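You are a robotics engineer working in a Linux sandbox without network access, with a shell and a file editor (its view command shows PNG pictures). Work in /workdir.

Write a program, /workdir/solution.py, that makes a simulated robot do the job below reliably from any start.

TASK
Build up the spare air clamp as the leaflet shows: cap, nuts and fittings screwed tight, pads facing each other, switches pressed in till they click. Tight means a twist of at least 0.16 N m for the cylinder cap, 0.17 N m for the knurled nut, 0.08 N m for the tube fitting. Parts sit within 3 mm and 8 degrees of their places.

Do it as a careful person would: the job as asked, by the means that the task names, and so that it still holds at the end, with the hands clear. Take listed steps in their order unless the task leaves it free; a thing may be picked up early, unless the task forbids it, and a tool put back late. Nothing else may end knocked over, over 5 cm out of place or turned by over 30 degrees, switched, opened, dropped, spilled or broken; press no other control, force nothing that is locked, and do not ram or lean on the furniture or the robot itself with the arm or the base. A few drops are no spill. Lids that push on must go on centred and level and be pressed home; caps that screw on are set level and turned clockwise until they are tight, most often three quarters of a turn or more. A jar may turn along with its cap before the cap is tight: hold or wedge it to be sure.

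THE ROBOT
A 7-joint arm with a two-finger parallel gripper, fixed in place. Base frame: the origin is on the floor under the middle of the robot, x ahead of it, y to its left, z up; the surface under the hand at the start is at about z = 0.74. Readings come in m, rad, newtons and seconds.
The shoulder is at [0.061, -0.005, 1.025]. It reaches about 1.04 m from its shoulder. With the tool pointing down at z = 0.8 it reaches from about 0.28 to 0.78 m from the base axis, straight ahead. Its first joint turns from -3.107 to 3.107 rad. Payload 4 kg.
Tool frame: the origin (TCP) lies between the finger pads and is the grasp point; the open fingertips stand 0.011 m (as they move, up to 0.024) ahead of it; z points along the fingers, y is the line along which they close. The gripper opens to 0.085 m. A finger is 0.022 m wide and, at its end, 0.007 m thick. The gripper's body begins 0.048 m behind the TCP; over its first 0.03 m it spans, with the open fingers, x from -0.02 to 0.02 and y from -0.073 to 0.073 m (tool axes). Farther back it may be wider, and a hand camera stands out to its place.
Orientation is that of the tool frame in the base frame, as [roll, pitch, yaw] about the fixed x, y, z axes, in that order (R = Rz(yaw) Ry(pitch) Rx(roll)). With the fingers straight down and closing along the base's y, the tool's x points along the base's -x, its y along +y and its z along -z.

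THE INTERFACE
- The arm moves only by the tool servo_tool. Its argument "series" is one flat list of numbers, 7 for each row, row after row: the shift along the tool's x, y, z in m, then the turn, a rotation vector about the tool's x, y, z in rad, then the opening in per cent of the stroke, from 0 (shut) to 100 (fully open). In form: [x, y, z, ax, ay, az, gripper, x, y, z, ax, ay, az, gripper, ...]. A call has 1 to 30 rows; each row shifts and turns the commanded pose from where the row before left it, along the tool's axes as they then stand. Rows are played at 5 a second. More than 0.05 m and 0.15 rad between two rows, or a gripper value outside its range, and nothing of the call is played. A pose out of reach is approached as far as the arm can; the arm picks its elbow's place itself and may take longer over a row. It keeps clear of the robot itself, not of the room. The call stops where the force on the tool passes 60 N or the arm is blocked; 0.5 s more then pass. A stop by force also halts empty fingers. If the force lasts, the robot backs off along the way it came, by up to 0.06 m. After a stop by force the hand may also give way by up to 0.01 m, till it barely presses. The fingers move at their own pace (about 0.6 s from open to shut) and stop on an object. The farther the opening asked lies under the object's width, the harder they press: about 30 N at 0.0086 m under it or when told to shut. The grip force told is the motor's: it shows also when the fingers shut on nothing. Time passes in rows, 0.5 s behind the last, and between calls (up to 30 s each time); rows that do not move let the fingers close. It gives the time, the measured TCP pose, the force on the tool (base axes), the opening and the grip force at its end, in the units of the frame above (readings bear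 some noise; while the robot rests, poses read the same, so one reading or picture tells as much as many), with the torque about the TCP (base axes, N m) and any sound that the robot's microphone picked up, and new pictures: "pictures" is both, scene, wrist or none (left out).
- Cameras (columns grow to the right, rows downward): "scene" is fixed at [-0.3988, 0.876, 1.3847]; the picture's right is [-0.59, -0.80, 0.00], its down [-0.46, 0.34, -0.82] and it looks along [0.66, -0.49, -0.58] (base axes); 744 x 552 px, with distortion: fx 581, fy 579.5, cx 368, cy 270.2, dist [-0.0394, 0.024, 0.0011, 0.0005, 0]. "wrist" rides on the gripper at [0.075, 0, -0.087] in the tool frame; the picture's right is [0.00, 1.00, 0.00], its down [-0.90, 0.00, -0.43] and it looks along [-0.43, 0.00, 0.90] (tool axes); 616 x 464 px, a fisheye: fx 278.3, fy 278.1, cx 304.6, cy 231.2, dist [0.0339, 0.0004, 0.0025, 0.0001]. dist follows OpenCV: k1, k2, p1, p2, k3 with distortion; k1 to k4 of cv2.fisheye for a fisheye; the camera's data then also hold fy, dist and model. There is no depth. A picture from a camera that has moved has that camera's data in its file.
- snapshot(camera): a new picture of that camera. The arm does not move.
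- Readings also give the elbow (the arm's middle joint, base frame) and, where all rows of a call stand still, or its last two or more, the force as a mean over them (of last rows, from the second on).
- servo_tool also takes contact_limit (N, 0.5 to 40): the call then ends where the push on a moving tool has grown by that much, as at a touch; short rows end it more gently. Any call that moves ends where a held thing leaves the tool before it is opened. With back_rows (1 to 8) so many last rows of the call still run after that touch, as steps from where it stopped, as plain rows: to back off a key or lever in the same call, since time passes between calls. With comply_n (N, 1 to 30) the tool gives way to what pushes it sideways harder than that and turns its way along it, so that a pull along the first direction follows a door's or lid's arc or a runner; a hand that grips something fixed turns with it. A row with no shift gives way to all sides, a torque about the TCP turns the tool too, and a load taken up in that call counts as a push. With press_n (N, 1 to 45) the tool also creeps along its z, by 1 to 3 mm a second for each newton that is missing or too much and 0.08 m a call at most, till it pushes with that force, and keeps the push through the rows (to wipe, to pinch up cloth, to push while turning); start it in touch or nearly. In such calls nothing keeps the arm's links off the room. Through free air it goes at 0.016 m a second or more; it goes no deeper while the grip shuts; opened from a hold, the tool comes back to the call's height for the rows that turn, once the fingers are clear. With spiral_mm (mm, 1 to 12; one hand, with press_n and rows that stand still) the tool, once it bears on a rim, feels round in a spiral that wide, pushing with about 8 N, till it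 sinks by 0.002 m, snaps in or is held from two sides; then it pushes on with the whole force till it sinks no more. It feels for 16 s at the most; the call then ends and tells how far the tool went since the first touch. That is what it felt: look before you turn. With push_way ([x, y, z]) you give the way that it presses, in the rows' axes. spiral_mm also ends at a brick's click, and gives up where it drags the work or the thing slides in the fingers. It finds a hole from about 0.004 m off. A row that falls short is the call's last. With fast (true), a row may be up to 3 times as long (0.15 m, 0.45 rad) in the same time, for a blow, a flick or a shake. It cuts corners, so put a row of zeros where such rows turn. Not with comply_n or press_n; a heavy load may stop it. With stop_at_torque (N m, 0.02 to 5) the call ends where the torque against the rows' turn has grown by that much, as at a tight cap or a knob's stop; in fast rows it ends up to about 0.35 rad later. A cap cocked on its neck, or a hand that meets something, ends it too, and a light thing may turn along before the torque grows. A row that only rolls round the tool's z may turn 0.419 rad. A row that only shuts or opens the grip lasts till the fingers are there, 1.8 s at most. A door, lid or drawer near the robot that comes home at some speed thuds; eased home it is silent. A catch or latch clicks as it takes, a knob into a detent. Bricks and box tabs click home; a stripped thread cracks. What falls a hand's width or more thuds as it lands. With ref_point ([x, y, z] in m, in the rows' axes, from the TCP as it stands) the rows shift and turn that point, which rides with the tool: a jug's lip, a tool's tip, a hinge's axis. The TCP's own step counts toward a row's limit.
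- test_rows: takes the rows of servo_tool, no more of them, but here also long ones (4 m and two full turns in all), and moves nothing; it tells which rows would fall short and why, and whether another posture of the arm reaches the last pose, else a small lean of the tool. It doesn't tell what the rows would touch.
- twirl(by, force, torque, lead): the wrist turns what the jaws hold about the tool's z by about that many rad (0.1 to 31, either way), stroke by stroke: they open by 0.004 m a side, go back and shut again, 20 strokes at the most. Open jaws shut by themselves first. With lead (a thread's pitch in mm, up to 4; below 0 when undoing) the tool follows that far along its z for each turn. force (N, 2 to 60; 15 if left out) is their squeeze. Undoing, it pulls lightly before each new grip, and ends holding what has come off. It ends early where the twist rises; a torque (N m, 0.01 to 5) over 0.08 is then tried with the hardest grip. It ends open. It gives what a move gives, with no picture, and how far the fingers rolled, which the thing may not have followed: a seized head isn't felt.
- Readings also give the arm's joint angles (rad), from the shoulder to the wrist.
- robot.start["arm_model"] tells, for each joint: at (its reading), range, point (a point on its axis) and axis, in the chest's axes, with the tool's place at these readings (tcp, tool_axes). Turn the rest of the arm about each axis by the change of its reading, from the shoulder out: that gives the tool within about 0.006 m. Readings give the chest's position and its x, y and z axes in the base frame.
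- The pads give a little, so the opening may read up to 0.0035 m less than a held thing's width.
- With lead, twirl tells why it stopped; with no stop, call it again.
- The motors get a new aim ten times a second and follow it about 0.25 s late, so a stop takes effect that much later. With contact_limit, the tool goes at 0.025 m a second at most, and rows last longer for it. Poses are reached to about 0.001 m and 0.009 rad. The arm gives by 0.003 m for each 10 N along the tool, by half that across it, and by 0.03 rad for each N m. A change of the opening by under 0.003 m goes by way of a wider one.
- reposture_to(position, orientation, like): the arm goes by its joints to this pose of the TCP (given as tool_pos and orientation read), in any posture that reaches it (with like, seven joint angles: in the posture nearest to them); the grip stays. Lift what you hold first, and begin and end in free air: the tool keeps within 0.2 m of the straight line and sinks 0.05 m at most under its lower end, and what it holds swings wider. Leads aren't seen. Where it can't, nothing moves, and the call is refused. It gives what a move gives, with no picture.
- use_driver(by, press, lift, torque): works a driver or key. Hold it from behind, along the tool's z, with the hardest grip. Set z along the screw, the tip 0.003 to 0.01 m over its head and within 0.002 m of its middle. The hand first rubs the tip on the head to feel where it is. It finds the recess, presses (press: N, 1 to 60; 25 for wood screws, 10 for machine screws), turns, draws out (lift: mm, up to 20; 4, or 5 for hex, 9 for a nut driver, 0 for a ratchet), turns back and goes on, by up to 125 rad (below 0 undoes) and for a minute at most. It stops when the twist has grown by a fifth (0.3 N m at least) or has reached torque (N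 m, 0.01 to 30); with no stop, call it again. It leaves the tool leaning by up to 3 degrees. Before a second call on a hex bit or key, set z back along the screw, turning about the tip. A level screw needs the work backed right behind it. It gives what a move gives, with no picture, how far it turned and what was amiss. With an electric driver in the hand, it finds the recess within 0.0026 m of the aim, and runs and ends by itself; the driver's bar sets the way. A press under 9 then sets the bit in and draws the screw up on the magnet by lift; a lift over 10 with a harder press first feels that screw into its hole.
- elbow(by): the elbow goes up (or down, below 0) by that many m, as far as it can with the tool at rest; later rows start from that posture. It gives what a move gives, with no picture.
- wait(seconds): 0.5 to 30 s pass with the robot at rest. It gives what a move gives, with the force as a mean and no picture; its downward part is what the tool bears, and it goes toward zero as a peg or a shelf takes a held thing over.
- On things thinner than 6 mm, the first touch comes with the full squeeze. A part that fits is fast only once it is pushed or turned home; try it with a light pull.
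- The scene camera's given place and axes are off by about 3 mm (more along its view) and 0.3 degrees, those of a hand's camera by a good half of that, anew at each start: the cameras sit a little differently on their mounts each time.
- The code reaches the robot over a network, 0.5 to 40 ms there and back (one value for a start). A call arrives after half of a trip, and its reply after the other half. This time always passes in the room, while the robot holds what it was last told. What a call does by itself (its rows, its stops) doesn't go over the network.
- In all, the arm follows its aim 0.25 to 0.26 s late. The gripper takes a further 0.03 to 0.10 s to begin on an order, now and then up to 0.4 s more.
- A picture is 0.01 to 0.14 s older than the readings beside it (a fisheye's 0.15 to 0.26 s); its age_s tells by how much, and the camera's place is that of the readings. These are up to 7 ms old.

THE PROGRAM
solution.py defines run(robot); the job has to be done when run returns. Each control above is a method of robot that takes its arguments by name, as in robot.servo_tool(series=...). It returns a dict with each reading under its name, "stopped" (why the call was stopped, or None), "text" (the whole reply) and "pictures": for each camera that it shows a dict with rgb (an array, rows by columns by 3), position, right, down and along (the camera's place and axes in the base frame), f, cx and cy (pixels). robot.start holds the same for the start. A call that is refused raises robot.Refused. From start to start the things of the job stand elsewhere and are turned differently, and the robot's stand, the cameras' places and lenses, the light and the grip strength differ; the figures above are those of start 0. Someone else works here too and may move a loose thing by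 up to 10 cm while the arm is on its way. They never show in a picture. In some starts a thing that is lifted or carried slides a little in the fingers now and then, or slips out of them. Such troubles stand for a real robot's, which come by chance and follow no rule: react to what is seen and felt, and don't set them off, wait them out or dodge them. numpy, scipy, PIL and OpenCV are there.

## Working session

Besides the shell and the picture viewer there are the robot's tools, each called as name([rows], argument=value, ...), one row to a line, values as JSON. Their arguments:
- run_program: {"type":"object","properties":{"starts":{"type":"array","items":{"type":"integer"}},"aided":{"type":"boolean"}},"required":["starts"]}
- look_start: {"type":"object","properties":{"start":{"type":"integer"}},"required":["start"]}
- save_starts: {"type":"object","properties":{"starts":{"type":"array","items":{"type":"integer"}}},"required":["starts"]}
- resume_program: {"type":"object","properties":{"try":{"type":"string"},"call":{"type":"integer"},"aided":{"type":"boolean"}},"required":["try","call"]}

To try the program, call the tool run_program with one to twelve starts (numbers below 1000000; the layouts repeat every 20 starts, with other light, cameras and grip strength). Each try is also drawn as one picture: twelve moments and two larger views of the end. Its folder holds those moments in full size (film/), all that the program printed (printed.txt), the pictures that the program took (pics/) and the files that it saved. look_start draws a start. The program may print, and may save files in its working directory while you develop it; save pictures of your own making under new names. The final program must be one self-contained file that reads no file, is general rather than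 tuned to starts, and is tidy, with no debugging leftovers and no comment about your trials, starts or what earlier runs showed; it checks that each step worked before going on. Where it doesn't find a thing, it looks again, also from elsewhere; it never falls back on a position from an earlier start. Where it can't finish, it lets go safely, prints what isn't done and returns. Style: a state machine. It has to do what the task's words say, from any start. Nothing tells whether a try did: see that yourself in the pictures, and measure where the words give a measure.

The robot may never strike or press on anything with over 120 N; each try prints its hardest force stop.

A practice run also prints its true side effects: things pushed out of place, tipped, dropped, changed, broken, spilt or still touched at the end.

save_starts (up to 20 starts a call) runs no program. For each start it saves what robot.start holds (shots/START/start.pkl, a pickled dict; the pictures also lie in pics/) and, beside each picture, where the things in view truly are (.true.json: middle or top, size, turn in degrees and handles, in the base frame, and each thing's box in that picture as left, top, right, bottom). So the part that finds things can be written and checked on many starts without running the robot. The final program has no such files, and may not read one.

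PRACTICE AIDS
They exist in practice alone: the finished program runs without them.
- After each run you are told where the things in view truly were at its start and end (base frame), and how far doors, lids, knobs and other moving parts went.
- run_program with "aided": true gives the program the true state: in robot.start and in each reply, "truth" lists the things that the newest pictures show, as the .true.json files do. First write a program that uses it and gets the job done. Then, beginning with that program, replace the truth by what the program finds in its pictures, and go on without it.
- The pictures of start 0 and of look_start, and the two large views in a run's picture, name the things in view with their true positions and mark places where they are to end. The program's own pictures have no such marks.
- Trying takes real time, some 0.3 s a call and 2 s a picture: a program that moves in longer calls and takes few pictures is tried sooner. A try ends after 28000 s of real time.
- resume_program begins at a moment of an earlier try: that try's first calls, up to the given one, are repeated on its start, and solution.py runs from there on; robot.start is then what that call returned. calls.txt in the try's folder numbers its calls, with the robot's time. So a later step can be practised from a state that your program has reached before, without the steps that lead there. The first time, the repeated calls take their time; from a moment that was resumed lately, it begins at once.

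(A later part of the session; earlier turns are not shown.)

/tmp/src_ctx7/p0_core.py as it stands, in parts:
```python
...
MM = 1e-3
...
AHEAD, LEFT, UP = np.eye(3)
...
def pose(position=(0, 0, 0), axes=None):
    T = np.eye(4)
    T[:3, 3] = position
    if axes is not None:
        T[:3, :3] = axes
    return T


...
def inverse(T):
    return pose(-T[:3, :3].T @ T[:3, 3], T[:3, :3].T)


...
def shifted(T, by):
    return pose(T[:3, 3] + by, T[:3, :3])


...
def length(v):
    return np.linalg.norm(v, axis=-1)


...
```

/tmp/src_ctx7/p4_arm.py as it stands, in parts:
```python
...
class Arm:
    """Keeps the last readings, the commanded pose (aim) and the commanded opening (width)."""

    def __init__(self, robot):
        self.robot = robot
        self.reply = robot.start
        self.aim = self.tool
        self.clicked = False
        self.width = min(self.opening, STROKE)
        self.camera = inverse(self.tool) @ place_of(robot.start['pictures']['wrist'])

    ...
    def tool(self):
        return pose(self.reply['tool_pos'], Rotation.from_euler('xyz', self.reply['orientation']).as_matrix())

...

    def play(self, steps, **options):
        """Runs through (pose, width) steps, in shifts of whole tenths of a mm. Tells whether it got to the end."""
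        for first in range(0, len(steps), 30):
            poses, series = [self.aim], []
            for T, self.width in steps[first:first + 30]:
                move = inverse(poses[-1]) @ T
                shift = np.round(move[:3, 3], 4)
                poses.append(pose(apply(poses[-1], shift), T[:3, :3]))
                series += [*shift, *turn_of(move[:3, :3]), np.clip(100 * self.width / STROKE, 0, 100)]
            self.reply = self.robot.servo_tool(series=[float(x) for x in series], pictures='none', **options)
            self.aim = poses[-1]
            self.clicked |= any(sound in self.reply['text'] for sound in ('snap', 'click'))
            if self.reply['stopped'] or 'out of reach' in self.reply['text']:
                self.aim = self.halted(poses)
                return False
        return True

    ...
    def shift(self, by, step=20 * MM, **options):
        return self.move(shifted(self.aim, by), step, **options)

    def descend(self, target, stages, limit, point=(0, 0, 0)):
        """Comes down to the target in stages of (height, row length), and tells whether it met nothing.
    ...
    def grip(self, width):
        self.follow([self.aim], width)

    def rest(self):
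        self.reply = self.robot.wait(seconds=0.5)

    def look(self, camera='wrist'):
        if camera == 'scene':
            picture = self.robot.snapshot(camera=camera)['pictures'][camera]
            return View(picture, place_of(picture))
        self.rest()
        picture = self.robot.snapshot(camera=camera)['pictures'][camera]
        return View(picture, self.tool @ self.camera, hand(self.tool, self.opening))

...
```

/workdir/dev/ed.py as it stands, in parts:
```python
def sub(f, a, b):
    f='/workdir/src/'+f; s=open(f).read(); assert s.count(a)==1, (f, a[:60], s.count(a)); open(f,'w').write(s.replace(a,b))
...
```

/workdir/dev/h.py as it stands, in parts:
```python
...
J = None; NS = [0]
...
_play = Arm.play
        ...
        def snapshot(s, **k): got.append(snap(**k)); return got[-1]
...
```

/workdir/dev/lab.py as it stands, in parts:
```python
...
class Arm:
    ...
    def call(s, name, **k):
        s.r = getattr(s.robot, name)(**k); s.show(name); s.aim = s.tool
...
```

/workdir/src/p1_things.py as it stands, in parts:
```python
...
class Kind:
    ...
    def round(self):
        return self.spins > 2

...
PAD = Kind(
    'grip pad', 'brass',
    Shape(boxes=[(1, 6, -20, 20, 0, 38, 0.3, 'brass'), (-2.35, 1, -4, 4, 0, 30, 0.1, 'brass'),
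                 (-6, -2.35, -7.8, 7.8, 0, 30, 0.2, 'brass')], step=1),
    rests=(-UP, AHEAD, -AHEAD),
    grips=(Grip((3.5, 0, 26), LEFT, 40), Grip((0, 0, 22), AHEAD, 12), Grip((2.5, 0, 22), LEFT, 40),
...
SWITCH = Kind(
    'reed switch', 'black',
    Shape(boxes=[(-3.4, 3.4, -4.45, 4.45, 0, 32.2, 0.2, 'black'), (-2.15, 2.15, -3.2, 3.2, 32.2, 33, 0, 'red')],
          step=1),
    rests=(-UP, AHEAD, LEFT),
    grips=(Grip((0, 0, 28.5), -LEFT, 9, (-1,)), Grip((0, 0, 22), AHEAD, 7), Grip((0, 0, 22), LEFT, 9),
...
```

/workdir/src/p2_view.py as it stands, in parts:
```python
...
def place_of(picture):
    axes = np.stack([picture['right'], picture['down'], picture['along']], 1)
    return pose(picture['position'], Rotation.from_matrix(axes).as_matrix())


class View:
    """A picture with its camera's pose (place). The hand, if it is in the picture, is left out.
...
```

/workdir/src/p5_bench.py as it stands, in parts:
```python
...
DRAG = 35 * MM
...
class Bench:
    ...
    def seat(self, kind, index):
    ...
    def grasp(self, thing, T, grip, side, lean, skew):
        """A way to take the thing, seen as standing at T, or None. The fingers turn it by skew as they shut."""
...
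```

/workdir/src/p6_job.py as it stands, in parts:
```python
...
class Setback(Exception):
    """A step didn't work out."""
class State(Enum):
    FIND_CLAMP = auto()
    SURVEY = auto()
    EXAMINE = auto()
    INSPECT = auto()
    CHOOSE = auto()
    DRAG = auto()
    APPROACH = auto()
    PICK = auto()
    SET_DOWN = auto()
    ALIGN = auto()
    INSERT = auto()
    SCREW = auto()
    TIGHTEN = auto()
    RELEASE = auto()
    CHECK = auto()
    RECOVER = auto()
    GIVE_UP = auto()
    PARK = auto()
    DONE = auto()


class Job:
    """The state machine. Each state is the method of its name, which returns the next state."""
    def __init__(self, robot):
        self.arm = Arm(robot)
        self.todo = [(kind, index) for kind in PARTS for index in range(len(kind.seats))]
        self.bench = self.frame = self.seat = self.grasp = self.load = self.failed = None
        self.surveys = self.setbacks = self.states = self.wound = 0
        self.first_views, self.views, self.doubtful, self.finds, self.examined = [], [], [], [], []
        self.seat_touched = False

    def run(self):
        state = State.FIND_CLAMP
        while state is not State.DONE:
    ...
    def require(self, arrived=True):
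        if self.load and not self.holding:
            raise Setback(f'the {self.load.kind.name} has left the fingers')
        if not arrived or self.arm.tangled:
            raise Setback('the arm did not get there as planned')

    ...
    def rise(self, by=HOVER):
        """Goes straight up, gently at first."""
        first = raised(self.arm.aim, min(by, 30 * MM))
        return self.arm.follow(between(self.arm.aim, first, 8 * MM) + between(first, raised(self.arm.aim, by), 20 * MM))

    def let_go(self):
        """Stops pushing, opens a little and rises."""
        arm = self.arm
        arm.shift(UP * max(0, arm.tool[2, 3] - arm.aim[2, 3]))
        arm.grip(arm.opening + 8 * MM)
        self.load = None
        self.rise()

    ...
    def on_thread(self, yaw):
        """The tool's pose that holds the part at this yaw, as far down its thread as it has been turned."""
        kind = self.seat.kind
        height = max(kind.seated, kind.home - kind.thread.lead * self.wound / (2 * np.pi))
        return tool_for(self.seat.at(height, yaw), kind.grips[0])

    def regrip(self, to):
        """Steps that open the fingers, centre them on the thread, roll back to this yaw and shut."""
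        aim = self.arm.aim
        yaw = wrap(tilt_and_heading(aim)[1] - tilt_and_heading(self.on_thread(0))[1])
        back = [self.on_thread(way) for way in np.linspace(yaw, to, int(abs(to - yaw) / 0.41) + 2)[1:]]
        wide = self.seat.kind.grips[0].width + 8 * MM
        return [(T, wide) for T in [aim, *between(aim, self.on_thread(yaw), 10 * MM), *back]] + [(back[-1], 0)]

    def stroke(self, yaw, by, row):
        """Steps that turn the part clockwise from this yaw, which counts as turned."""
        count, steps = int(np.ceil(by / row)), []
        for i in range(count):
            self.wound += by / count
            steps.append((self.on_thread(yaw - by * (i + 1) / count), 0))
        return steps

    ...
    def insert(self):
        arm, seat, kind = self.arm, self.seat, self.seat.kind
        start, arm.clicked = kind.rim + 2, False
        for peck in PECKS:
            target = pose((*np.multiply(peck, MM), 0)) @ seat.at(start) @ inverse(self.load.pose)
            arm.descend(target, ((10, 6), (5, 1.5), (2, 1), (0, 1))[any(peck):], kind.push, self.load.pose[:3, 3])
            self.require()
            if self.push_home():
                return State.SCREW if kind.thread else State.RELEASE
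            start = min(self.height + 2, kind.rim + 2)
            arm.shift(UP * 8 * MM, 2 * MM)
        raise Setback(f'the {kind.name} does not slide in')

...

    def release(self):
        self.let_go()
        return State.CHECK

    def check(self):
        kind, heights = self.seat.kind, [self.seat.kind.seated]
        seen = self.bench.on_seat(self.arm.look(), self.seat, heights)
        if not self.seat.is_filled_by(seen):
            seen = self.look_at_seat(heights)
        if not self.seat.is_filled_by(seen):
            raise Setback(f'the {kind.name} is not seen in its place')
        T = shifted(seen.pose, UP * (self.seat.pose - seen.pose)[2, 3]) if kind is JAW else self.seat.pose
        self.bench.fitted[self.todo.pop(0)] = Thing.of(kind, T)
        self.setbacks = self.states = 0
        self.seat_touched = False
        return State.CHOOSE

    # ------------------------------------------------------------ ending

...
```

```bash
cd /workdir; for f in 021_start39 023_start16; do grep -v '^$' runs/$f/printed.txt | grep -B9 -A8 "heard: pop" | cut -c1-200; echo; done; grep -v '^$' runs/027_start43/printed.txt | grep -B22 -A6 "heard: pop" | cut -c1-200
```

```text
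    snap 67
  LOAD reed switch shift -0.6 score 0.28
INSERT reed switch t1618
    t1620 n7 p[ 45.4 -20.1  99.9] foot[ 38.6 -20.1  52.3] e[-0.1 -1.1  0.3] F[0.2, -0.7, 0.7] Tz-0.03 o9.1/23.0 
    t1621 n4 p[ 45.3 -19.9  95. ] foot[ 38.6 -19.9  47.4] e[-0.3 -1.7  0.6] F[0.3, 0.7, 0.2] Tz-0.01 o9.1/22.7 
    t1623 n4 p[ 44.9 -18.6  91.1] foot[ 38.1 -18.6  43.5] e[-0.8 -1.  -0. ] F[0.0, 0.0, -1.2] Tz0.0 o9.1/23.0 
    t1624 n2 p[ 46.4 -19.4  89.9] foot[ 39.6 -19.4  42.3] e[ 0.2 -1.5  0.5] F[-0.7, 0.1, -0.8] Tz0.03 o9.1/22.6 
    t1627 n16 p[ 45.4 -19.2  72.8] foot[ 38.7 -19.2  25.2] e[-0.8 -1.3  2.2] F[-0.9, 0.6, 2.4] Tz0.0 o9.1/23.2 heard: snap
RELEASE reed switch t1627
    t1628 n1 p[ 45.6 -19.2  74.1] foot[ 38.8 -19.2  26.5] e[-0.6 -1.3  1.3] F[0.0, 0.3, 1.4] Tz-0.03 o9.1/22.6 heard: pop
    t1629 n1 p[ 45.7 -19.2  72.7] foot[ 38.9 -19.2  25.1] e[-0.5 -1.3 -0.1] F[-0.2, -0.6, 0.0] Tz-0.02 o17.3/0.1 
    t1631 n7 p[ 45.2 -19.1 149. ] e[-0.9 -1.2  1.2] F[0.0, 0.8, 0.2] Tz-0.02 o17.3/0.1 
CHECK reed switch t1631
    snap 68
  SEAT reed switch at[ 38.8 -19.   28. ] yaw 0.0 score 0.72
CHOOSE None t1632
PARK None t1632
    t1634 n8 p[ 45.7 -18.4 250.1] e[-0.5 -0.5  0.1] F[-1.5, -0.3, 0.9] Tz-0.04 o17.3/0.2 

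    snap 156
  LOAD reed switch shift -0.0 score 0.41
INSERT reed switch t1933
    t1936 n7 p[ 43.9  19.8 101.5] foot[38.5 19.7 53. ] e[-0.5  0.8  1. ] F[0.2, -0.1, -0.7] Tz0.01 o8.6/40.9 
    t1937 n4 p[43.7 19.8 95.4] foot[38.3 19.6 46.9] e[-0.9  1.3  0.6] F[0.1, 0.6, -0.3] Tz-0.01 o8.6/40.4 
    t1938 n3 p[44.5 19.2 92.2] foot[39.1 19.  43.7] e[-0.4  1.1  0.3] F[0.1, 0.0, -0.3] Tz0.01 o8.6/40.5 
    t1939 n2 p[44.2 19.2 90.2] foot[38.8 19.  41.7] e[-0.5  1.2  0. ] F[-0.9, 0.0, 0.2] Tz0.01 o8.6/40.3 
    t1943 n17 p[44.7 19.1 75.8] foot[39.2 19.  27.3] e[0.  1.1 5.8] F[-2.3, -0.1, 6.9] Tz0.07 o8.6/40.5 heard: snap
RELEASE reed switch t1943
    t1944 n1 p[44.7 18.7 76.1] foot[39.3 18.7 27.6] e[-0.   0.7  0.3] F[-0.7, 0.7, -0.6] Tz0.0 o8.6/40.5 heard: pop
    t1945 n1 p[44.7 18.7 76.3] foot[39.3 18.7 27.8] e[-0.   0.7  0.5] F[-0.1, -1.1, 0.6] Tz0.0 o16.6/0.1 
    t1946 n7 p[ 44.1  19.2 151.7] e[-0.6  1.2  0.9] F[1.5, 0.2, 0.5] Tz0.05 o16.6/0.0 
CHECK reed switch t1946
    snap 157
  SEAT reed switch at[38.8 19.  24.5] yaw 0.0 score 0.77
CHOOSE reed switch t1948
skipped reed switch
PARK None t1948

    t979 n4 p[-153.3 -130.1   60.5] e[ 0.4  0.4 -0.3] F[0.2, 0.2, -0.3] Tz0.01 o25.0/0.0 
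    t980 n4 p[-154.1 -129.4   53.9] e[-0.3  1.3 -0.2] F[-0.4, 0.1, -0.1] Tz0.0 o25.0/0.1 
    t982 n3 p[-153.1 -131.2   50.5] e[ 0.1  0.2 -0.5] F[0.0, 0.2, 0.6] Tz0.03 o25.0/0.2 
    t983 n1 p[-153.1 -131.2   50.6] e[ 0.1  0.2 -0.4] F[0.5, 0.2, 0.8] Tz-0.01 o9.1/27.7 
    t985 n7 p[-153.  -131.5  125.4] foot[-159.8 -130.9   77.8] e[ 0.2 -0.1 -0.6] F[-0.4, 0.5, -0.5] Tz-0.01 o9.1/28.0 
ALIGN reed switch t985
    t988 n14 p[ 46.6  19.7 113.3] foot[39.8 19.6 65.7] e[ 0.9  0.6 -0.3] F[1.0, -0.4, -0.3] Tz0.01 o9.1/27.5 
    snap 42
  LOAD reed switch shift 0.1 score 0.36
INSERT reed switch t989
    t990 n3 p[45.6 19.3 99.6] foot[38.8 19.3 52. ] e[ 0.1  0.2 -0. ] F[-0.4, -0.6, -0.1] Tz-0.01 o9.1/27.9 
    t992 n4 p[45.6 19.2 94.2] foot[38.8 19.2 46.6] e[ 0.1  0.3 -0.4] F[-0.4, -0.1, -0.2] Tz-0.01 o9.1/27.7 
    t993 n3 p[46.  19.  91.9] foot[39.3 19.  44.3] e[0.5 0.3 0.1] F[0.0, 0.4, 0.3] Tz-0.01 o9.1/27.9 
    t994 n3 p[46.  19.  89.8] foot[39.2 19.  42.2] e[0.8 0.3 0.2] F[0.2, 0.0, 0.2] Tz-0.02 o9.1/28.4 
    t999 n18 p[45.7 19.3 73.8] foot[38.9 19.3 26.2] e[ 0.5  0.6 -0. ] F[0.6, -0.6, 0.7] Tz-0.01 o9.1/28.0 stopped in row 18: TOUCH
    t1000 n4 p[45.5 19.  82.2] foot[38.8 19.  34.6] e[0.3 0.3 0.4] F[0.7, -0.5, -1.0] Tz0.0 o9.1/28.0 
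    t1001 n2 p[46.3 19.7 81.2] foot[39.5 19.6 33.6] e[-0.   0.6  0.4] F[-1.4, -1.4, 1.0] Tz0.02 o9.1/27.5 
    t1002 n4 p[46.1 18.6 77.1] foot[39.3 18.5 29.5] e[-0.3 -0.1 -0.4] F[-0.5, 0.5, -0.2] Tz-0.02 o9.1/27.6 
    t1003 n2 p[46.3 19.4 76. ] foot[39.5 19.3 28.4] e[-0.3  0.4  0. ] F[0.0, 0.0, 0.6] Tz0.0 o9.1/28.3 
    t1005 n6 p[45.9 19.3 73.8] foot[39.2 19.2 26.2] e[-0.7  0.3  0. ] F[-1.3, 0.4, 0.6] Tz-0.01 o9.1/28.1 heard: snap | stopped in row 6: TOUCH
RELEASE reed switch t1005
    t1006 n1 p[46.  19.4 73.8] foot[39.1 19.3 26.2] e[-0.6  0.4  0. ] F[-2.4, -0.7, 1.3] Tz-0.02 o9.1/28.3 
    t1007 n1 p[46.9 19.1 73.7] foot[40.  19.  26.1] e[ 0.3  0.1 -0.1] F[-0.4, 0.3, 0.8] Tz0.01 o16.7/0.1 heard: pop
    t1009 n7 p[ 46.6  19.1 148.5] e[ 0.   0.1 -0.3] F[0.9, -0.3, 0.4] Tz-0.01 o16.7/0.1 
CHECK reed switch t1009
    snap 43
  SEAT reed switch at[38.8 19.  25.5] yaw 0.0 score 0.68
CHOOSE reed switch t1010
APPROACH reed switch t1010
```

```bash
cd /workdir; grep -v '^$' runs/027_start51/printed.txt | grep -A12 "^TIGHTEN" | cut -c1-330 | head -60
```

```text
TIGHTEN cylinder cap t217
    t220 n5 p[ 0.6  0.9 73.9] foot[ 4.1  5.  45.6] e[-0.2  1.1 -0. ] F[-0.4, -0.2, 0.0] Tz0.0 o44.1/42.9 
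    t222 n7 p[ 1.   0.2 73.8] foot[ 6.3 -0.2 45.5] e[0. 0. 0.] F[-0.1, 0.5, 0.0] Tz-0.27 o44.1/42.6 stopped in row 7: the torque grew by the amount asked; the commanded pose is now the measured one
    t226 n6 p[-0.6 -0.6 73.6] foot[ 2.8  3.5 45.3] e[ 0.  -0.8 -0.1] F[-0.9, -2.0, 1.4] Tz-0.03 o45.4/42.4 
    t227 n7 p[ 0.4  0.3 73.8] foot[ 4.2  4.1 45.5] e[0. 0. 0.] F[0.9, 2.7, -0.6] Tz-0.24 o46.1/42.6 stopped in row 3: the torque grew by the amount asked; the commanded pose is now the measured one
RELEASE cylinder cap t227
    t227 n1 p[ 0.4  0.3 73.8] foot[ 4.2  4.1 45.5] e[0. 0. 0.] F[-1.3, 2.4, 0.4] Tz-0.19 o46.1/43.2 
    t228 n1 p[-0.3 -1.  73.8] foot[ 3.4  2.8 45.5] e[ 0.4 -1.4  0. ] F[-1.4, -0.6, -0.4] Tz0.01 o53.8/0.1 
    t230 n7 p[ -0.1  -0.3 149.7] e[ 0.  -0.8  0.9] F[0.5, -0.3, 0.3] Tz0.0 o53.8/0.0 
CHECK cylinder cap t230
    snap 14
  SEAT cylinder cap at[-0.  -0.  47.4] yaw 0.0 score 0.86
CHOOSE jaw t231
--
TIGHTEN knurled nut t564
    t567 n5 p[-0.2 78.2 84. ] foot[ 0.2 78.  57.2] e[-0.3  0.1  0.1] F[1.3, 2.8, -0.2] Tz0.01 o24.0/42.9 
    t568 n7 p[ 0.2 78.3 83.8] foot[ 0.1 78.  57. ] e[-0.1  0.4  0.1] F[1.7, 2.9, -0.1] Tz0.02 o24.0/43.6 
    t571 n6 p[-0.  78.1 83.6] foot[ 0.2 77.7 56.8] e[-0.1  0.1 -0.1] F[0.9, 4.7, 0.0] Tz0.01 o24.0/43.2 
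    t574 n7 p[-0.4 77.2 83.6] foot[-0.5 76.8 56.8] e[0. 0. 0.] F[0.1, 0.4, -0.5] Tz-0.22 o23.2/43.0 stopped in row 6: the torque grew by the amount asked; the commanded pose is now the measured one
    t576 n5 p[-0.1 77.7 82.9] foot[ 0.2 77.5 56.1] e[ 0.1 -0.2 -0.8] F[-1.1, -2.0, 0.5] Tz0.04 o23.6/42.8 
    t577 n7 p[-0.2 79.  83. ] foot[-0.2 78.6 56.2] e[0. 0. 0.] F[-1.5, -0.7, -0.7] Tz-0.19 o23.3/42.6 stopped in row 3: the torque grew by the amount asked; the commanded pose is now the measured one
RELEASE knurled nut t577
    t578 n1 p[-0.3 78.9 83. ] foot[-0.2 78.5 56.2] e[ 0.  -0.1  0. ] F[-2.2, 0.3, 0.3] Tz0.02 o23.3/43.1 
    t579 n1 p[-0.2 78.9 83. ] foot[-0.2 78.5 56.2] e[ 0.1 -0.1  0. ] F[-0.1, 0.5, 0.3] Tz0.02 o31.5/0.0 
    t581 n7 p[  0.7  78.1 159. ] e[1.4 0.  1. ] F[0.1, -0.5, 0.8] Tz0.03 o31.5/0.0 
CHECK knurled nut t581
    snap 33
--
TIGHTEN knurled nut t739
    t742 n5 p[  0.1 -78.4  84. ] foot[ -0.1 -78.2  56.5] e[ 0.3 -0.2  0.1] F[-1.3, -3.0, 2.3] Tz0.02 o23.1/43.1 
    t744 n7 p[ -0.6 -78.4  83.8] foot[ -0.5 -78.2  56.3] e[-0.2 -0.7  0.1] F[-1.1, -2.5, 0.8] Tz0.05 o23.1/42.6 
    t747 n6 p[  0.4 -78.8  83.7] foot[  0.2 -78.5  56.2] e[ 0.8 -0.3  0. ] F[-0.8, -2.7, 1.4] Tz0.04 o23.1/42.9 
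    t748 n7 p[ -0.2 -78.6  83.6] foot[ -0.2 -78.2  56.1] e[0. 0. 0.] F[-1.2, 0.6, -0.3] Tz-0.14 o23.1/42.7 stopped in row 5: the torque grew by the amount asked; the commanded pose is now the measured one
    t751 n5 p[  0.2 -78.6  83.3] foot[  0.2 -78.3  55.8] e[ 0.6 -0.2 -0.4] F[0.0, -0.7, 0.6] Tz0.1 o23.1/42.7 
    t752 n7 p[  0.5 -79.   83.3] foot[  0.4 -78.8  55.8] e[0. 0. 0.] F[-0.5, -0.4, -0.8] Tz-0.31 o23.1/42.8 stopped in row 2: the torque grew by the amount asked; the commanded pose is now the measured one
RELEASE knurled nut t752
    t752 n1 p[  0.4 -79.   83.3] foot[  0.3 -78.7  55.8] e[-0.1  0.   0. ] F[1.0, -0.1, -0.4] Tz-0.1 o23.1/43.1 
    t753 n1 p[  0.2 -78.6  83.3] foot[  0.1 -78.4  55.8] e[-0.5  0.1  0. ] F[-0.6, -0.1, 0.2] Tz-0.02 o31.0/0.1 
    t755 n7 p[  0.7 -77.7 158.2] e[-0.7  1.1 -0.1] F[0.1, 0.8, -0.3] Tz0.0 o31.0/0.1 
CHECK knurled nut t755
    snap 36
--
TIGHTEN tube fitting t911
    t914 n6 p[-63.5  31.2  59. ] foot[-63.2  31.2  22.8] e[-0.4 -1.5  0.1] F[2.4, -0.5, 0.6] Tz0.0 o16.8/42.2 
    t916 n7 p[-63.3  32.7  58.7] foot[-63.   32.7  22.5] e[0. 0. 0.] F[-1.2, 0.7, -0.1] Tz0.02 o16.8/42.7 stopped in row 7: the torque grew by the amount asked; the commanded pose is now the measured one
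    t919 n6 p[-62.4  32.   59. ] foot[-62.2  32.1  22.8] e[-0.2 -0.1  0.2] F[2.1, -1.6, -0.3] Tz0.05 o16.8/43.0 
    t920 n7 p[-61.7  32.2  58.7] foot[-61.5  32.3  22.5] e[0. 0. 0.] F[-0.2, -1.1, 0.0] Tz-0.12 o16.8/42.6 stopped in row 3: the torque grew by the amount asked; the commanded pose is now the measured one
RELEASE tube fitting t920
    t921 n1 p[-61.7  32.2  58.7] foot[-61.5  32.3  22.5] e[0. 0. 0.] F[-0.2, -0.3, 0.0] Tz-0.08 o16.8/42.6 
    t922 n1 p[-61.7  32.2  58.8] foot[-61.4  32.3  22.6] e[0.  0.  0.1] F[0.3, 0.2, 0.6] Tz0.02 o24.3/0.0 
    t924 n7 p[-60.9  32.2 133.5] e[ 0.6  0.6 -0.2] F[0.3, -0.3, -0.2] Tz-0.03 o24.3/0.0 
CHECK tube fitting t924
    snap 45
  SEAT tube fitting at[-62.2  32.   22.5] yaw 0.0 score 0.70
CHOOSE tube fitting t925
--
TIGHTEN tube fitting t998
    t1001 n6 p[-62.1 -32.   58.7] foot[-62.4 -32.3  23.1] e[ 0.1  0.  -0.2] F[-1.1, 1.4, -0.4] Tz-0.02 o16.8/42.7 
    t1003 n7 p[-62.1 -32.   58.6] foot[-62.4 -31.8  23. ] e[ 0.1  0.1 -0.2] F[0.9, -1.1, 0.8] Tz0.13 o16.8/42.5 
    t1006 n6 p[-61.8 -32.   59. ] foot[-62.2 -32.1  23.4] e[0.3 0.3 0.2] F[-0.4, -0.3, -0.4] Tz0.07 o16.8/42.2 
```

```bash
cd /workdir; ls runs | grep 022; for f in dev/e6.py dev/e7.py dev/e8.py; do echo "--- $f"; head -c 1500 $f; done; grep -v '^$' runs/022*/printed.txt | cut -c1-200 | tail -50
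```

```text
022_start10
--- dev/e6.py
def put(a, name, xy, depth, limit=6):
    a.go(shifted(a.aim, -UP * 0.004), step=0.001, tag='creep')
    c = where(a, name, xy)
    off = np.r_[(np.array(xy) - c[:2]) * MM, 0] if c is not None else np.zeros(3)
    a.go(shifted(a.aim, off), shifted(a.aim, off - UP * depth), step=0.002, contact_limit=limit, tag='insert'); where(a, name, xy)
def crank(a, xy, z, opened, fast, n, lead):
    h = np.radians(-70); total = 0
    a.grip(opened); a.go(pose((*fx(*xy), z), down(h)), rest=1)
    while total < fast:
        a.play([[0] * 6 + [0]] + roll(a, 2.4, 0.41, lead, g=0)); a.show('stroke'); total += 2.4
        a.play([[0] * 6 + [opened]] + roll(a, -2.4, 0.41, lead, g=opened))
    for j in range(n):
        a.grip(0)
        for k in range(16):
            a.play(roll(a, 0.15, 1, lead)); total += 0.15; print('%.2f:%.2f' % (total, a.r['ft_torque'][2]), a.extra(), end=' ')
        print(); a.grip(opened); a.play(roll(a, -2.4, 0.41, lead, g=opened))
    a.aim = pose((*fx(*xy), z), down(h))
def run(robot):
    a = Arm(robot); H = -np.pi
    a.pick((0.313, 0.280), H, 0.0165, 0.012)
    a.over(fx(-62.2, 32), H, 0.74 + 0.040 + 0.012 + tip(0.0165), top=0.92)
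    put(a, 'fitting', (-62.2, 32), 0.015, 8)
    crank(a, (-62.2, 32), 0.74 + 0.035 + tip(0.0165), 28, 9, 5, 0.001); where(a, 'fitting', (-62.2, 32))
    a.pick((0.518, 0.138), H, 0.046, 0.004)
    a.over(fx(0, 0), H, 0.74 + 0.070 + tip(0.046))
    put(a, 'cap', (0, 0), 0.015, 12)
    crank(a, (0, 0), 0.74 + 0.053 + tip(0.046), 64, 14, 4--- dev/e7.py


def run(robot):
    robot.start['pictures'] = robot.snapshot(camera='wrist')['pictures']
    arm = Arm(robot); T0 = pose(arm.tool[:3, 3], facing(tilt_and_heading(arm.tool)[1])); arm.aim = arm.tool
    def yaw():
        r = robot.snapshot(camera='wrist')
        c = [t for t in r['truth'] if t['name'] == 'knurled nut']
        t = min(c, key=lambda t: length(np.array(t['centre']) - T0[:3, 3])); return t['yaw']
    def at(a): return turned(T0, UP * a, T0[:3, 3])
    def P(steps, **k):
        _play(arm, steps, **k); return arm.reply['ft_torque'][2]
    def regrip(a0, a1, w): P([(arm.aim, 0.032)] + [(at(a), 0.032) for a in np.linspace(a0, a1, 9)] + [(at(a1), w)])
    print('yaw', yaw()); a = 0
    for w in [0.0195] * 5 + [0.0] * 3:
        regrip(a, 1.0, w); a = 1.0; out = []
        for i in range(6):
            a -= 0.17; tz = P([(at(a), w)]); out.append(f"{tz * 100:.0f}/{yaw():.0f}")
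        print('grip', arm.reply['finger_force'], ' '.join(out))
    regrip(a, 0.0, 0); a = 0; out = []
    for i in range(12):
        a += 0.08; tz = P([(at(a), 0)]); out.append(f"{tz * 100:.0f}/{yaw():.0f}")
    print('undo', ' '.join(out))
    for lim in (0.15, 0.2, 0.25, 0.3, 0.35, 0.45):
        regrip(a, 1.0, 0.0195)
        tz = P([(at(x), 0.0195) for x in np.linspace(1, 0, 7)[1:]], stop_at_torque=lim); a = wrap(yaw_of(arm.tool) - yaw_of(T0))
        print('limit', lim, 'tz', tz, 'left', round(a, 2), 'yaw', yaw(), arm.reply['stopped'])
    r = robot.twirl(by=0.5, force=60, torque=0.3);--- dev/e8.py


# ---- practice: let each part go once on its way, and skip what is not found again
_rng = np.random.default_rng(); _dropped = set(); _travel = Job.travel
def travel(self, goal, width=None):
    key = self.todo[0] if self.todo else None
    if self.load and self.now == 'ALIGN' and key not in _dropped:
        _dropped.add(key); arm = self.arm
        path = self.bench.route(arm.aim, arm.roll, goal, arm.opening, self.load); k = int(_rng.uniform(0.35, 0.95) * len(path))
        print(f'  DROP {key[0].name} at', _rel(path[k] @ self.load.pose))
        arm.play([(T, 0 if i < k else self.grasp.grip.width + 5 * MM) for i, T in enumerate(path)]); arm.grip(0); self.require()
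        return
    _travel(self, goal, width)
Job.travel = travel
def skip(self):
    kind, i = self.todo.pop(0); print(f'skipped {kind.name}')
    if kind is JAW: self.todo = [k for k in self.todo if k not in ((NUT, i), (PAD, i))]
    self.setbacks = self.states = self.surveys = 0
_choose = Job.choose
def choose(self):
    while self.todo:
        kind = self.todo[0][0]; things = [t for t in self.bench.loose if t.kind is kind]
        if self.setbacks <= 3 and not self.lacking and self.bench.choose(things, self.bench.seat(*self.todo[0])): break
        skip(self)
    return _choose(self)
Job.choose = choose
_screw, _check = Job.screw, Job.check
Job.screw = lambda self: _screw(self) if self.todo[0][1] == 0 else State.RELEASE
def check(self):
    if self.todo[0][0].thread and self.todo[0][1] == 1:
        self.byaw 143.0
grip 21.8 4/133 1/124 3/114 6/104 13/95 20/87
grip 24.3 19/85 6/85 20/84 21/81 16/81 3/81
grip 21.1 21/81 5/81 7/81 16/81 12/81 6/81
grip 21.4 23/81 8/80 6/80 22/80 17/80 0/80
grip 24.5 22/80 12/80 -2/80 23/80 16/79 3/79
grip 43.3 43/75 37/69 5/69 -7/69 45/69 29/69
grip 44.1 4/69 50/68 29/68 10/68 36/68 26/68
grip 43.8 12/68 43/68 30/67 6/67 45/67 32/67
undo -16/67 -8/67 -24/67 -37/68 -43/72 -33/76 -29/81 -19/86 -12/90 -9/95 -7/100 -4/104
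limit 0.15 tz -0.06 left 0.69 yaw 94.0 stopped in row 3: the torque grew by the amount asked; the commanded pose is now the measured one
limit 0.2 tz -0.12 left 0.57 yaw 87.0 stopped in row 4: the torque grew by the amount asked; the commanded pose is now the measured one
limit 0.25 tz -0.06 left 0.39 yaw 82.0 stopped in row 5: the torque grew by the amount asked; the commanded pose is now the measured one
limit 0.3 tz 0.01 left 0.39 yaw 80.0 stopped in row 6: the torque grew by the amount asked; the commanded pose is now the measured one
limit 0.35 tz 0.03 left -0.0 yaw 80.0 None
limit 0.45 tz -0.01 left -0.0 yaw 80.0 None
twirl fingers rolled: 0.017 | strokes: 2 | stopped: the twist at the wrist rose to the torque asked for 0.1 78.0
```

```bash
cd /workdir
python3 - <<'EOF'
exec(open('/workdir/dev/ed.py').read())
sub('p4_arm.py','''    """Keeps the last readings, the commanded pose (aim) and the commanded opening (width)."""
''','''    """Keeps the last readings, the commanded pose (aim) and opening (width), and whether a latch has clicked in."""
''')
sub('p4_arm.py','''    def play(self, steps, **options):''','''    def call(self, control, **arguments):
        """Uses one of the robot's controls and listens: a latch snaps as it takes, and pops as it lets go."""
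        reply = getattr(self.robot, control)(**arguments)
        heard = reply['text'].partition('heard:')[2].partition('\\n')[0]
        self.clicked = (self.clicked or 'snap' in heard or 'click' in heard) and 'pop' not in heard
        return reply

    def play(self, steps, **options):''')
sub('p4_arm.py',"self.reply = self.robot.servo_tool(series=[float(x) for x in series], pictures='none', **options)","self.reply = self.call('servo_tool', series=[float(x) for x in series], pictures='none', **options)")
sub('p4_arm.py',"""            self.clicked |= any(sound in self.reply['text'] for sound in ('snap', 'click'))
""","")
sub('p4_arm.py',"self.reply = self.robot.wait(seconds=0.5)","self.reply = self.call('wait', seconds=0.5)")
sub('p4_arm.py',"""            picture = self.robot.snapshot(camera=camera)['pictures'][camera]
            return View(picture, place_of(picture))""","""            picture = self.call('snapshot', camera=camera)['pictures'][camera]
            return View(picture, place_of(picture))""")
sub('p4_arm.py',"picture = self.robot.snapshot(camera=camera)['pictures'][camera]","picture = self.call('snapshot', camera=camera)['pictures'][camera]")
sub('p6_job.py','''    def let_go(self):
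        """Stops pushing, opens a little and rises."""
        arm = self.arm
        arm.shift(UP * max(0, arm.tool[2, 3] - arm.aim[2, 3]))
''','''    def let_go(self, push=0.0):
        """Opens a little, aiming no deeper than push, and rises."""
        arm = self.arm
        arm.shift(UP * (max(0, arm.tool[2, 3] - arm.aim[2, 3]) - push))
''')
sub('p6_job.py','''    def release(self):
        self.let_go()
        return State.CHECK
''','''    def release(self):
        """A switch is let go under a light push, as a pull would unlatch it."""
        switch = self.seat.kind is SWITCH
        self.let_go(3 * MM * switch)
        return State.PRESS if switch and not self.arm.clicked else State.CHECK

    def press(self):
        """Presses a switch that has popped out of its latch back in, with the shut fingertips."""
        arm = self.arm
        over = shifted(self.seat.pose @ inverse(self.grasp.hold), UP * 14 * MM)
        arm.grip(0)
        self.require(arm.descend(over, ((10, 8), (0, 2)), 6))
        arm.shift(-UP * 18 * MM, 1.2 * MM, contact_limit=15)
        self.require(self.rise())
        if not arm.clicked:
            raise Setback('the reed switch does not click')
        return State.CHECK
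''')
sub('p6_job.py','''    RELEASE = auto()
''','''    RELEASE = auto()
    PRESS = auto()
''')
sub('p6_job.py',"""        start, arm.clicked = kind.rim + 2, False
""","""        start = kind.rim + 2
""")
sub('p6_job.py',"""        self.seat_touched = False
        return State.CHOOSE

    # ------------------------------------------------------------ ending""","""        self.seat_touched = self.arm.clicked = False
        return State.CHOOSE

    # ------------------------------------------------------------ ending""")
EOF
cat > dev/e12.py <<'EOF'


# ---- practice: true yaw through the tightening, then the twist on undoing; a pop on purpose
_survey = Job.survey
def survey(self):
    n = _survey(self); self.todo = [k for k in self.todo if k[0] is SWITCH or (k[1] == 0 and k[0] is not PAD)]; return n
Job.survey = survey
def true_yaw(self):
    r = self.arm.robot.snapshot(camera='wrist'); name = self.seat.kind.name
    c = [t for t in r['truth'] if t['name'] == name and 'centre' in t]
    t = min(c, key=lambda t: length(np.array(t['centre']) - self.seat.pose[:3, 3]), default=None); return t and round(t['yaw'])
_play2 = Arm.play
def play2(self, steps, **k):
    ok = _play2(self, steps, **k)
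    if 'stop_at_torque' in k: print(f"  YAW {J.seat.kind.name} lim {k['stop_at_torque']:.2f} stop {not ok} Tz {self.reply['ft_torque'][2]} -> {true_yaw(J)}")
    return ok
Arm.play = play2
_tighten = Job.tighten
def tighten(self):
    n = _tighten(self); arm = self.arm; arc = min(self.seat.arc, 0.5); name = self.seat.kind.name
    _play(arm, self.regrip(arc)); print(f'  YAW {name} after regrip', true_yaw(self), 'grip', arm.reply['finger_force'])
    _play(arm, self.stroke(arc, 0.25, 0.085)); print(f'  YAW {name} after last stroke', arm.reply['ft_torque'][2], true_yaw(self))
    _play(arm, self.regrip(-arc)); out = [f'{true_yaw(self)}']
    for a in np.linspace(-arc, arc, 13)[1:]:
        _play(arm, [(self.on_thread(a), 0)]); out.append(f"{arm.reply['ft_torque'][2] * 100:.0f}/{true_yaw(self)}")
    print(f'  YAW {name} undo', ' '.join(out))
    _play(arm, self.regrip(arc)); out = [f'{true_yaw(self)}']
    for a in np.linspace(arc, -arc, 13)[1:]:
        _play(arm, [(self.on_thread(a), 0)]); out.append(f"{arm.reply['ft_torque'][2] * 100:.0f}/{true_yaw(self)}")
    print(f'  YAW {name} redo', ' '.join(out))
    return n
Job.tighten = tighten
_release = Job.release
def release(self):
    if self.seat.kind is SWITCH:
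        for i in range(14):
            if not self.arm.clicked: break
            self.arm.shift(UP * 0.7 * MM)
        self.let_go(); return State.PRESS
    return _release(self)
Job.release = release
EOF
./mk.sh dev/e12.py; grep -n "robot\." src/*.py | cut -c1-140; grep -h "^CHOOSE cyl" -A22 runs/02[78]*/printed.txt | grep -o "o4[4-6]\.[0-9]/[0-9.]*" | wc -l; for s in $(seq 40 63); do echo -n "$s:$(cat runs/02[78]_start$s/printed.txt | grep -A3 '^TIGHTEN knur' | grep -o ' o2[0-9.]*/[0-9.]*' | head -1 | cut -d/ -f2) "; done
```

```text
src/p4_arm.py:95:        self.reply = robot.start
src/p4_arm.py:99:        self.camera = inverse(self.tool) @ place_of(robot.start['pictures']['wrist'])
src/p4_arm.py:202:            self.reply = self.robot.reposture_to(
src/p4_arm.py:206:        except self.robot.Refused:
src/p6_job.py:66:        except (Setback, self.arm.robot.Refused, ValueError, cv2.error) as trouble:
src/p6_job.py:190:        picture = arm.robot.start['pictures']['scene']
192
40:34.1 41:23.1 42:37.9 43:27.4 44:41.8 45:20.2 46:27.8 47:32.2 48:26.9 49:30.3 50:23.8 51:42.9 52:34.4 53:44.0 54:38.8 55:28.8 56:30.7 57:42.7 58:35.5 59:23.0 60:29.7 61:35.2 62:32.5 63:21.3 
```

run_program(starts=[45,63,53,49], aided=true)

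```text
start 45: the program ran to its end; ended at 728 s after 499 calls; force stops 0; side effects: none; picture: runs/029_start45/film.png
truly, at the start (base frame, m): brass piston middle [0.123, 0.556, 0.765], turned -44.0 degrees; piston spring middle [0.06, 0.571, 0.747], turned -154.0 degrees; clamp jaw middle [0.147, 0.731, 0.767], turned 135.0 degrees; grip pad middle [0.47, 0.464, 0.759], turned -156.0 degrees; clamp jaw middle [0.305, 0.739, 0.767], turned 84.0 degrees; grip pad middle [0.449, 0.43, 0.759], turned 44.0 degrees; cylinder cap middle [0.027, 0.697, 0.747], turned 92.0 degrees; knurled nut middle [0.363, 0.421, 0.747], turned 86.0 degrees; tube fitting middle [0.089, 0.638, 0.755], turned -116.0 degrees; reed switch middle [0.228, 0.436, 0.759], turned -45.0 degrees; knurled nut middle [0.38, 0.68, 0.747], turned -167.0 degrees; tube fitting middle [0.428, 0.381, 0.755], turned -102.0 degrees; reed switch middle [0.257, 0.408, 0.759], turned -45.0 degrees
truly, at the end (base frame, m): brass piston middle [0.278, 0.613, 0.791], turned -63.0 degrees; clamp jaw middle [0.235, 0.657, 0.815], turned 134.0 degrees; grip pad middle [0.47, 0.464, 0.759], turned -156.0 degrees; clamp jaw middle [0.305, 0.739, 0.767], turned 84.0 degrees; grip pad middle [0.449, 0.43, 0.759], turned 44.0 degrees; cylinder cap middle [0.278, 0.613, 0.795], turned 72.0 degrees; knurled nut middle [0.223, 0.668, 0.803], turned 139.0 degrees; tube fitting middle [0.089, 0.638, 0.755], turned -116.0 degrees; reed switch middle [0.319, 0.627, 0.783], turned -45.0 degrees; knurled nut middle [0.38, 0.68, 0.747], turned -167.0 degrees; tube fitting middle [0.211, 0.592, 0.778], turned -97.0 degrees; reed switch middle [0.292, 0.654, 0.783], turned -46.0 degrees;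 leaflet middle [0.461, 0.796, 0.873], turned -45.0 degrees; red plug middle [0.544, 0.33, 0.746], turned -45.0 degrees

start 63: the program ran to its end; ended at 735 s after 494 calls; force stops 0; side effects: none; picture: runs/029_start63/film.png
truly, at the start (base frame, m): brass piston middle [0.496, 0.513, 0.765], turned -119.0 degrees; piston spring middle [0.423, 0.165, 0.747], turned 13.0 degrees; clamp jaw middle [0.64, 0.276, 0.767], turned -106.0 degrees; grip pad middle [0.617, 0.474, 0.759], turned -41.0 degrees; clamp jaw middle [0.605, 0.561, 0.767], turned -122.0 degrees; grip pad middle [0.348, 0.069, 0.759], turned -118.0 degrees; cylinder cap middle [0.39, 0.553, 0.747], turned 8.0 degrees; knurled nut middle [0.479, 0.132, 0.747], turned 85.0 degrees; tube fitting middle [0.353, 0.384, 0.755], turned -141.0 degrees; reed switch middle [0.37, 0.247, 0.759], turned -90.0 degrees; knurled nut middle [0.531, 0.089, 0.747], turned 42.0 degrees; tube fitting middle [0.43, 0.397, 0.755], turned -41.0 degrees; reed switch middle [0.37, 0.207, 0.759], turned -90.0 degrees; red plug middle [0.518, -0.051, 0.746], turned -90.0 degrees; red plug middle [0.518, -0.095, 0.746], turned -90.0 degrees; red lead middle [0.411, -0.073, 0.743]
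truly, at the end (base frame, m): brass piston middle [0.53, 0.337, 0.791], turned -128.0 degrees; clamp jaw middle [0.53, 0.4, 0.815], turned 89.0 degrees; grip pad middle [0.617, 0.474, 0.759], turned -41.0 degrees; clamp jaw middle [0.605, 0.561, 0.767], turned -122.0 degrees; grip pad middle [0.348, 0.069, 0.759], turned -118.0 degrees; cylinder cap middle [0.53, 0.337, 0.795], turned -7.0 degrees; knurled nut middle [0.53, 0.415, 0.803], turned 140.0 degrees; tube fitting middle [0.468, 0.369, 0.778], turned 171.0 degrees; reed switch middle [0.569, 0.318, 0.783], turned -89.0 degrees; knurled nut middle [0.531, 0.089, 0.747], turned 42.0 degrees; tube fitting middle [0.389, 0.479, 0.749], turned 82.0 degrees; reed switch middle [0.569, 0.356, 0.783], turned -90.0 degrees; leaflet middle [0.789, 0.361, 0.873], turned -92.0 degrees; red plug middle [0.518, -0.051, 0.746], turned -90.0 degrees

start 53: the program ran to its end; ended at 701 s after 488 calls; force stops 0; side effects: none; picture: runs/029_start53/film.png
truly, at the start (base frame, m): brass piston middle [0.155, 0.497, 0.765], turned 70.0 degrees; piston spring middle [0.344, 0.629, 0.747], turned 176.0 degrees; clamp jaw middle [-0.029, 0.586, 0.767], turned -58.0 degrees; grip pad middle [0.388, 0.442, 0.759], turned -61.0 degrees; clamp jaw middle [0.064, 0.529, 0.767], turned -74.0 degrees; grip pad middle [0.305, 0.665, 0.759], turned 120.0 degrees; cylinder cap middle [0.21, 0.676, 0.747], turned 16.0 degrees; knurled nut middle [0.435, 0.51, 0.747], turned 175.0 degrees; tube fitting middle [0.356, 0.421, 0.748], turned -135.0 degrees; reed switch middle [0.228, 0.366, 0.759], turned -45.0 degrees; knurled nut middle [0.407, 0.402, 0.747], turned 115.0 degrees; tube fitting middle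 [0.242, 0.289, 0.755], turned -67.0 degrees; reed switch middle [0.257, 0.337, 0.759], turned -45.0 degrees; red plug middle [0.544, 0.259, 0.746], turned -45.0 degrees; red plug middle [0.575, 0.228, 0.746], turned -45.0 degrees; red lead middle [0.484, 0.168, 0.743]
truly, at the end (base frame, m): brass piston middle [0.278, 0.543, 0.791], turned 63.0 degrees; clamp jaw middle [-0.029, 0.586, 0.767], turned -58.0 degrees; grip pad middle [0.388, 0.442, 0.759], turned -61.0 degrees; clamp jaw middle [0.234, 0.586, 0.815], turned 134.0 degrees; grip pad middle [0.305, 0.665, 0.759], turned 120.0 degrees; cylinder cap middle [0.278, 0.542, 0.795], turned -18.0 degrees; knurled nut middle [0.223, 0.598, 0.803], turned -146.0 degrees; tube fitting middle [0.356, 0.421, 0.748], turned -135.0 degrees; reed switch middle [0.319, 0.556, 0.783], turned -45.0 degrees; knurled nut middle [0.407, 0.402, 0.747], turned 115.0 degrees; tube fitting middle [0.211, 0.521, 0.778], turned -73.0 degrees; reed switch middle [0.292, 0.583, 0.783], turned -45.0 degrees; leaflet middle [0.451, 0.735, 0.873], turned -46.0 degrees; red plug middle [0.544, 0.259, 0.746], turned -45.0 degrees

start 49: the program ran to its end; ended at 713 s after 480 calls; force stops 0; side effects: none; picture: runs/029_start49/film.png
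truly, at the start (base frame, m): brass piston middle [0.212, 0.451, 0.765], turned 92.0 degrees; piston spring middle [0.137, 0.742, 0.747], turned 92.0 degrees; clamp jaw middle [0.089, 0.622, 0.767], turned 140.0 degrees; grip pad middle [0.202, 0.562, 0.759], turned 55.0 degrees; clamp jaw middle [0.164, 0.682, 0.767], turned -174.0 degrees; grip pad middle [0.38, 0.367, 0.759], turned 94.0 degrees; cylinder cap middle [0.482, 0.514, 0.747], turned 56.0 degrees; knurled nut middle [0.184, 0.498, 0.747], turned -141.0 degrees; tube fitting middle [0.428, 0.45, 0.755], turned -39.0 degrees; reed switch middle [0.299, 0.436, 0.759], turned -45.0 degrees; knurled nut middle [0.561, 0.435, 0.747], turned -177.0 degrees; tube fitting middle [0.368, 0.742, 0.755], turned -67.0 degrees; reed switch middle [0.327, 0.408, 0.759], turned -45.0 degrees
truly, at the end (base frame, m): brass piston middle [0.348, 0.613, 0.791], turned 83.0 degrees; clamp jaw middle [0.305, 0.657, 0.815], turned 135.0 degrees; grip pad middle [0.202, 0.562, 0.759], turned 55.0 degrees; clamp jaw middle [0.164, 0.682, 0.767], turned -174.0 degrees; grip pad middle [0.38, 0.367, 0.759], turned 94.0 degrees; cylinder cap middle [0.349, 0.613, 0.795], turned 111.0 degrees; knurled nut middle [0.184, 0.498, 0.747], turned -141.0 degrees; tube fitting middle [0.282, 0.592, 0.778], turned -31.0 degrees; reed switch middle [0.39, 0.627, 0.783], turned -45.0 degrees; knurled nut middle [0.293, 0.668, 0.803], turned -113.0 degrees; tube fitting middle [0.368, 0.742, 0.755], turned -67.0 degrees; reed switch middle [0.363, 0.654, 0.783], turned -45.0 degrees; leaflet middle [0.532, 0.796, 0.873], turned -45.0 degrees; red plug middle [0.614, 0.33, 0.746], turned -45.0 degrees
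```

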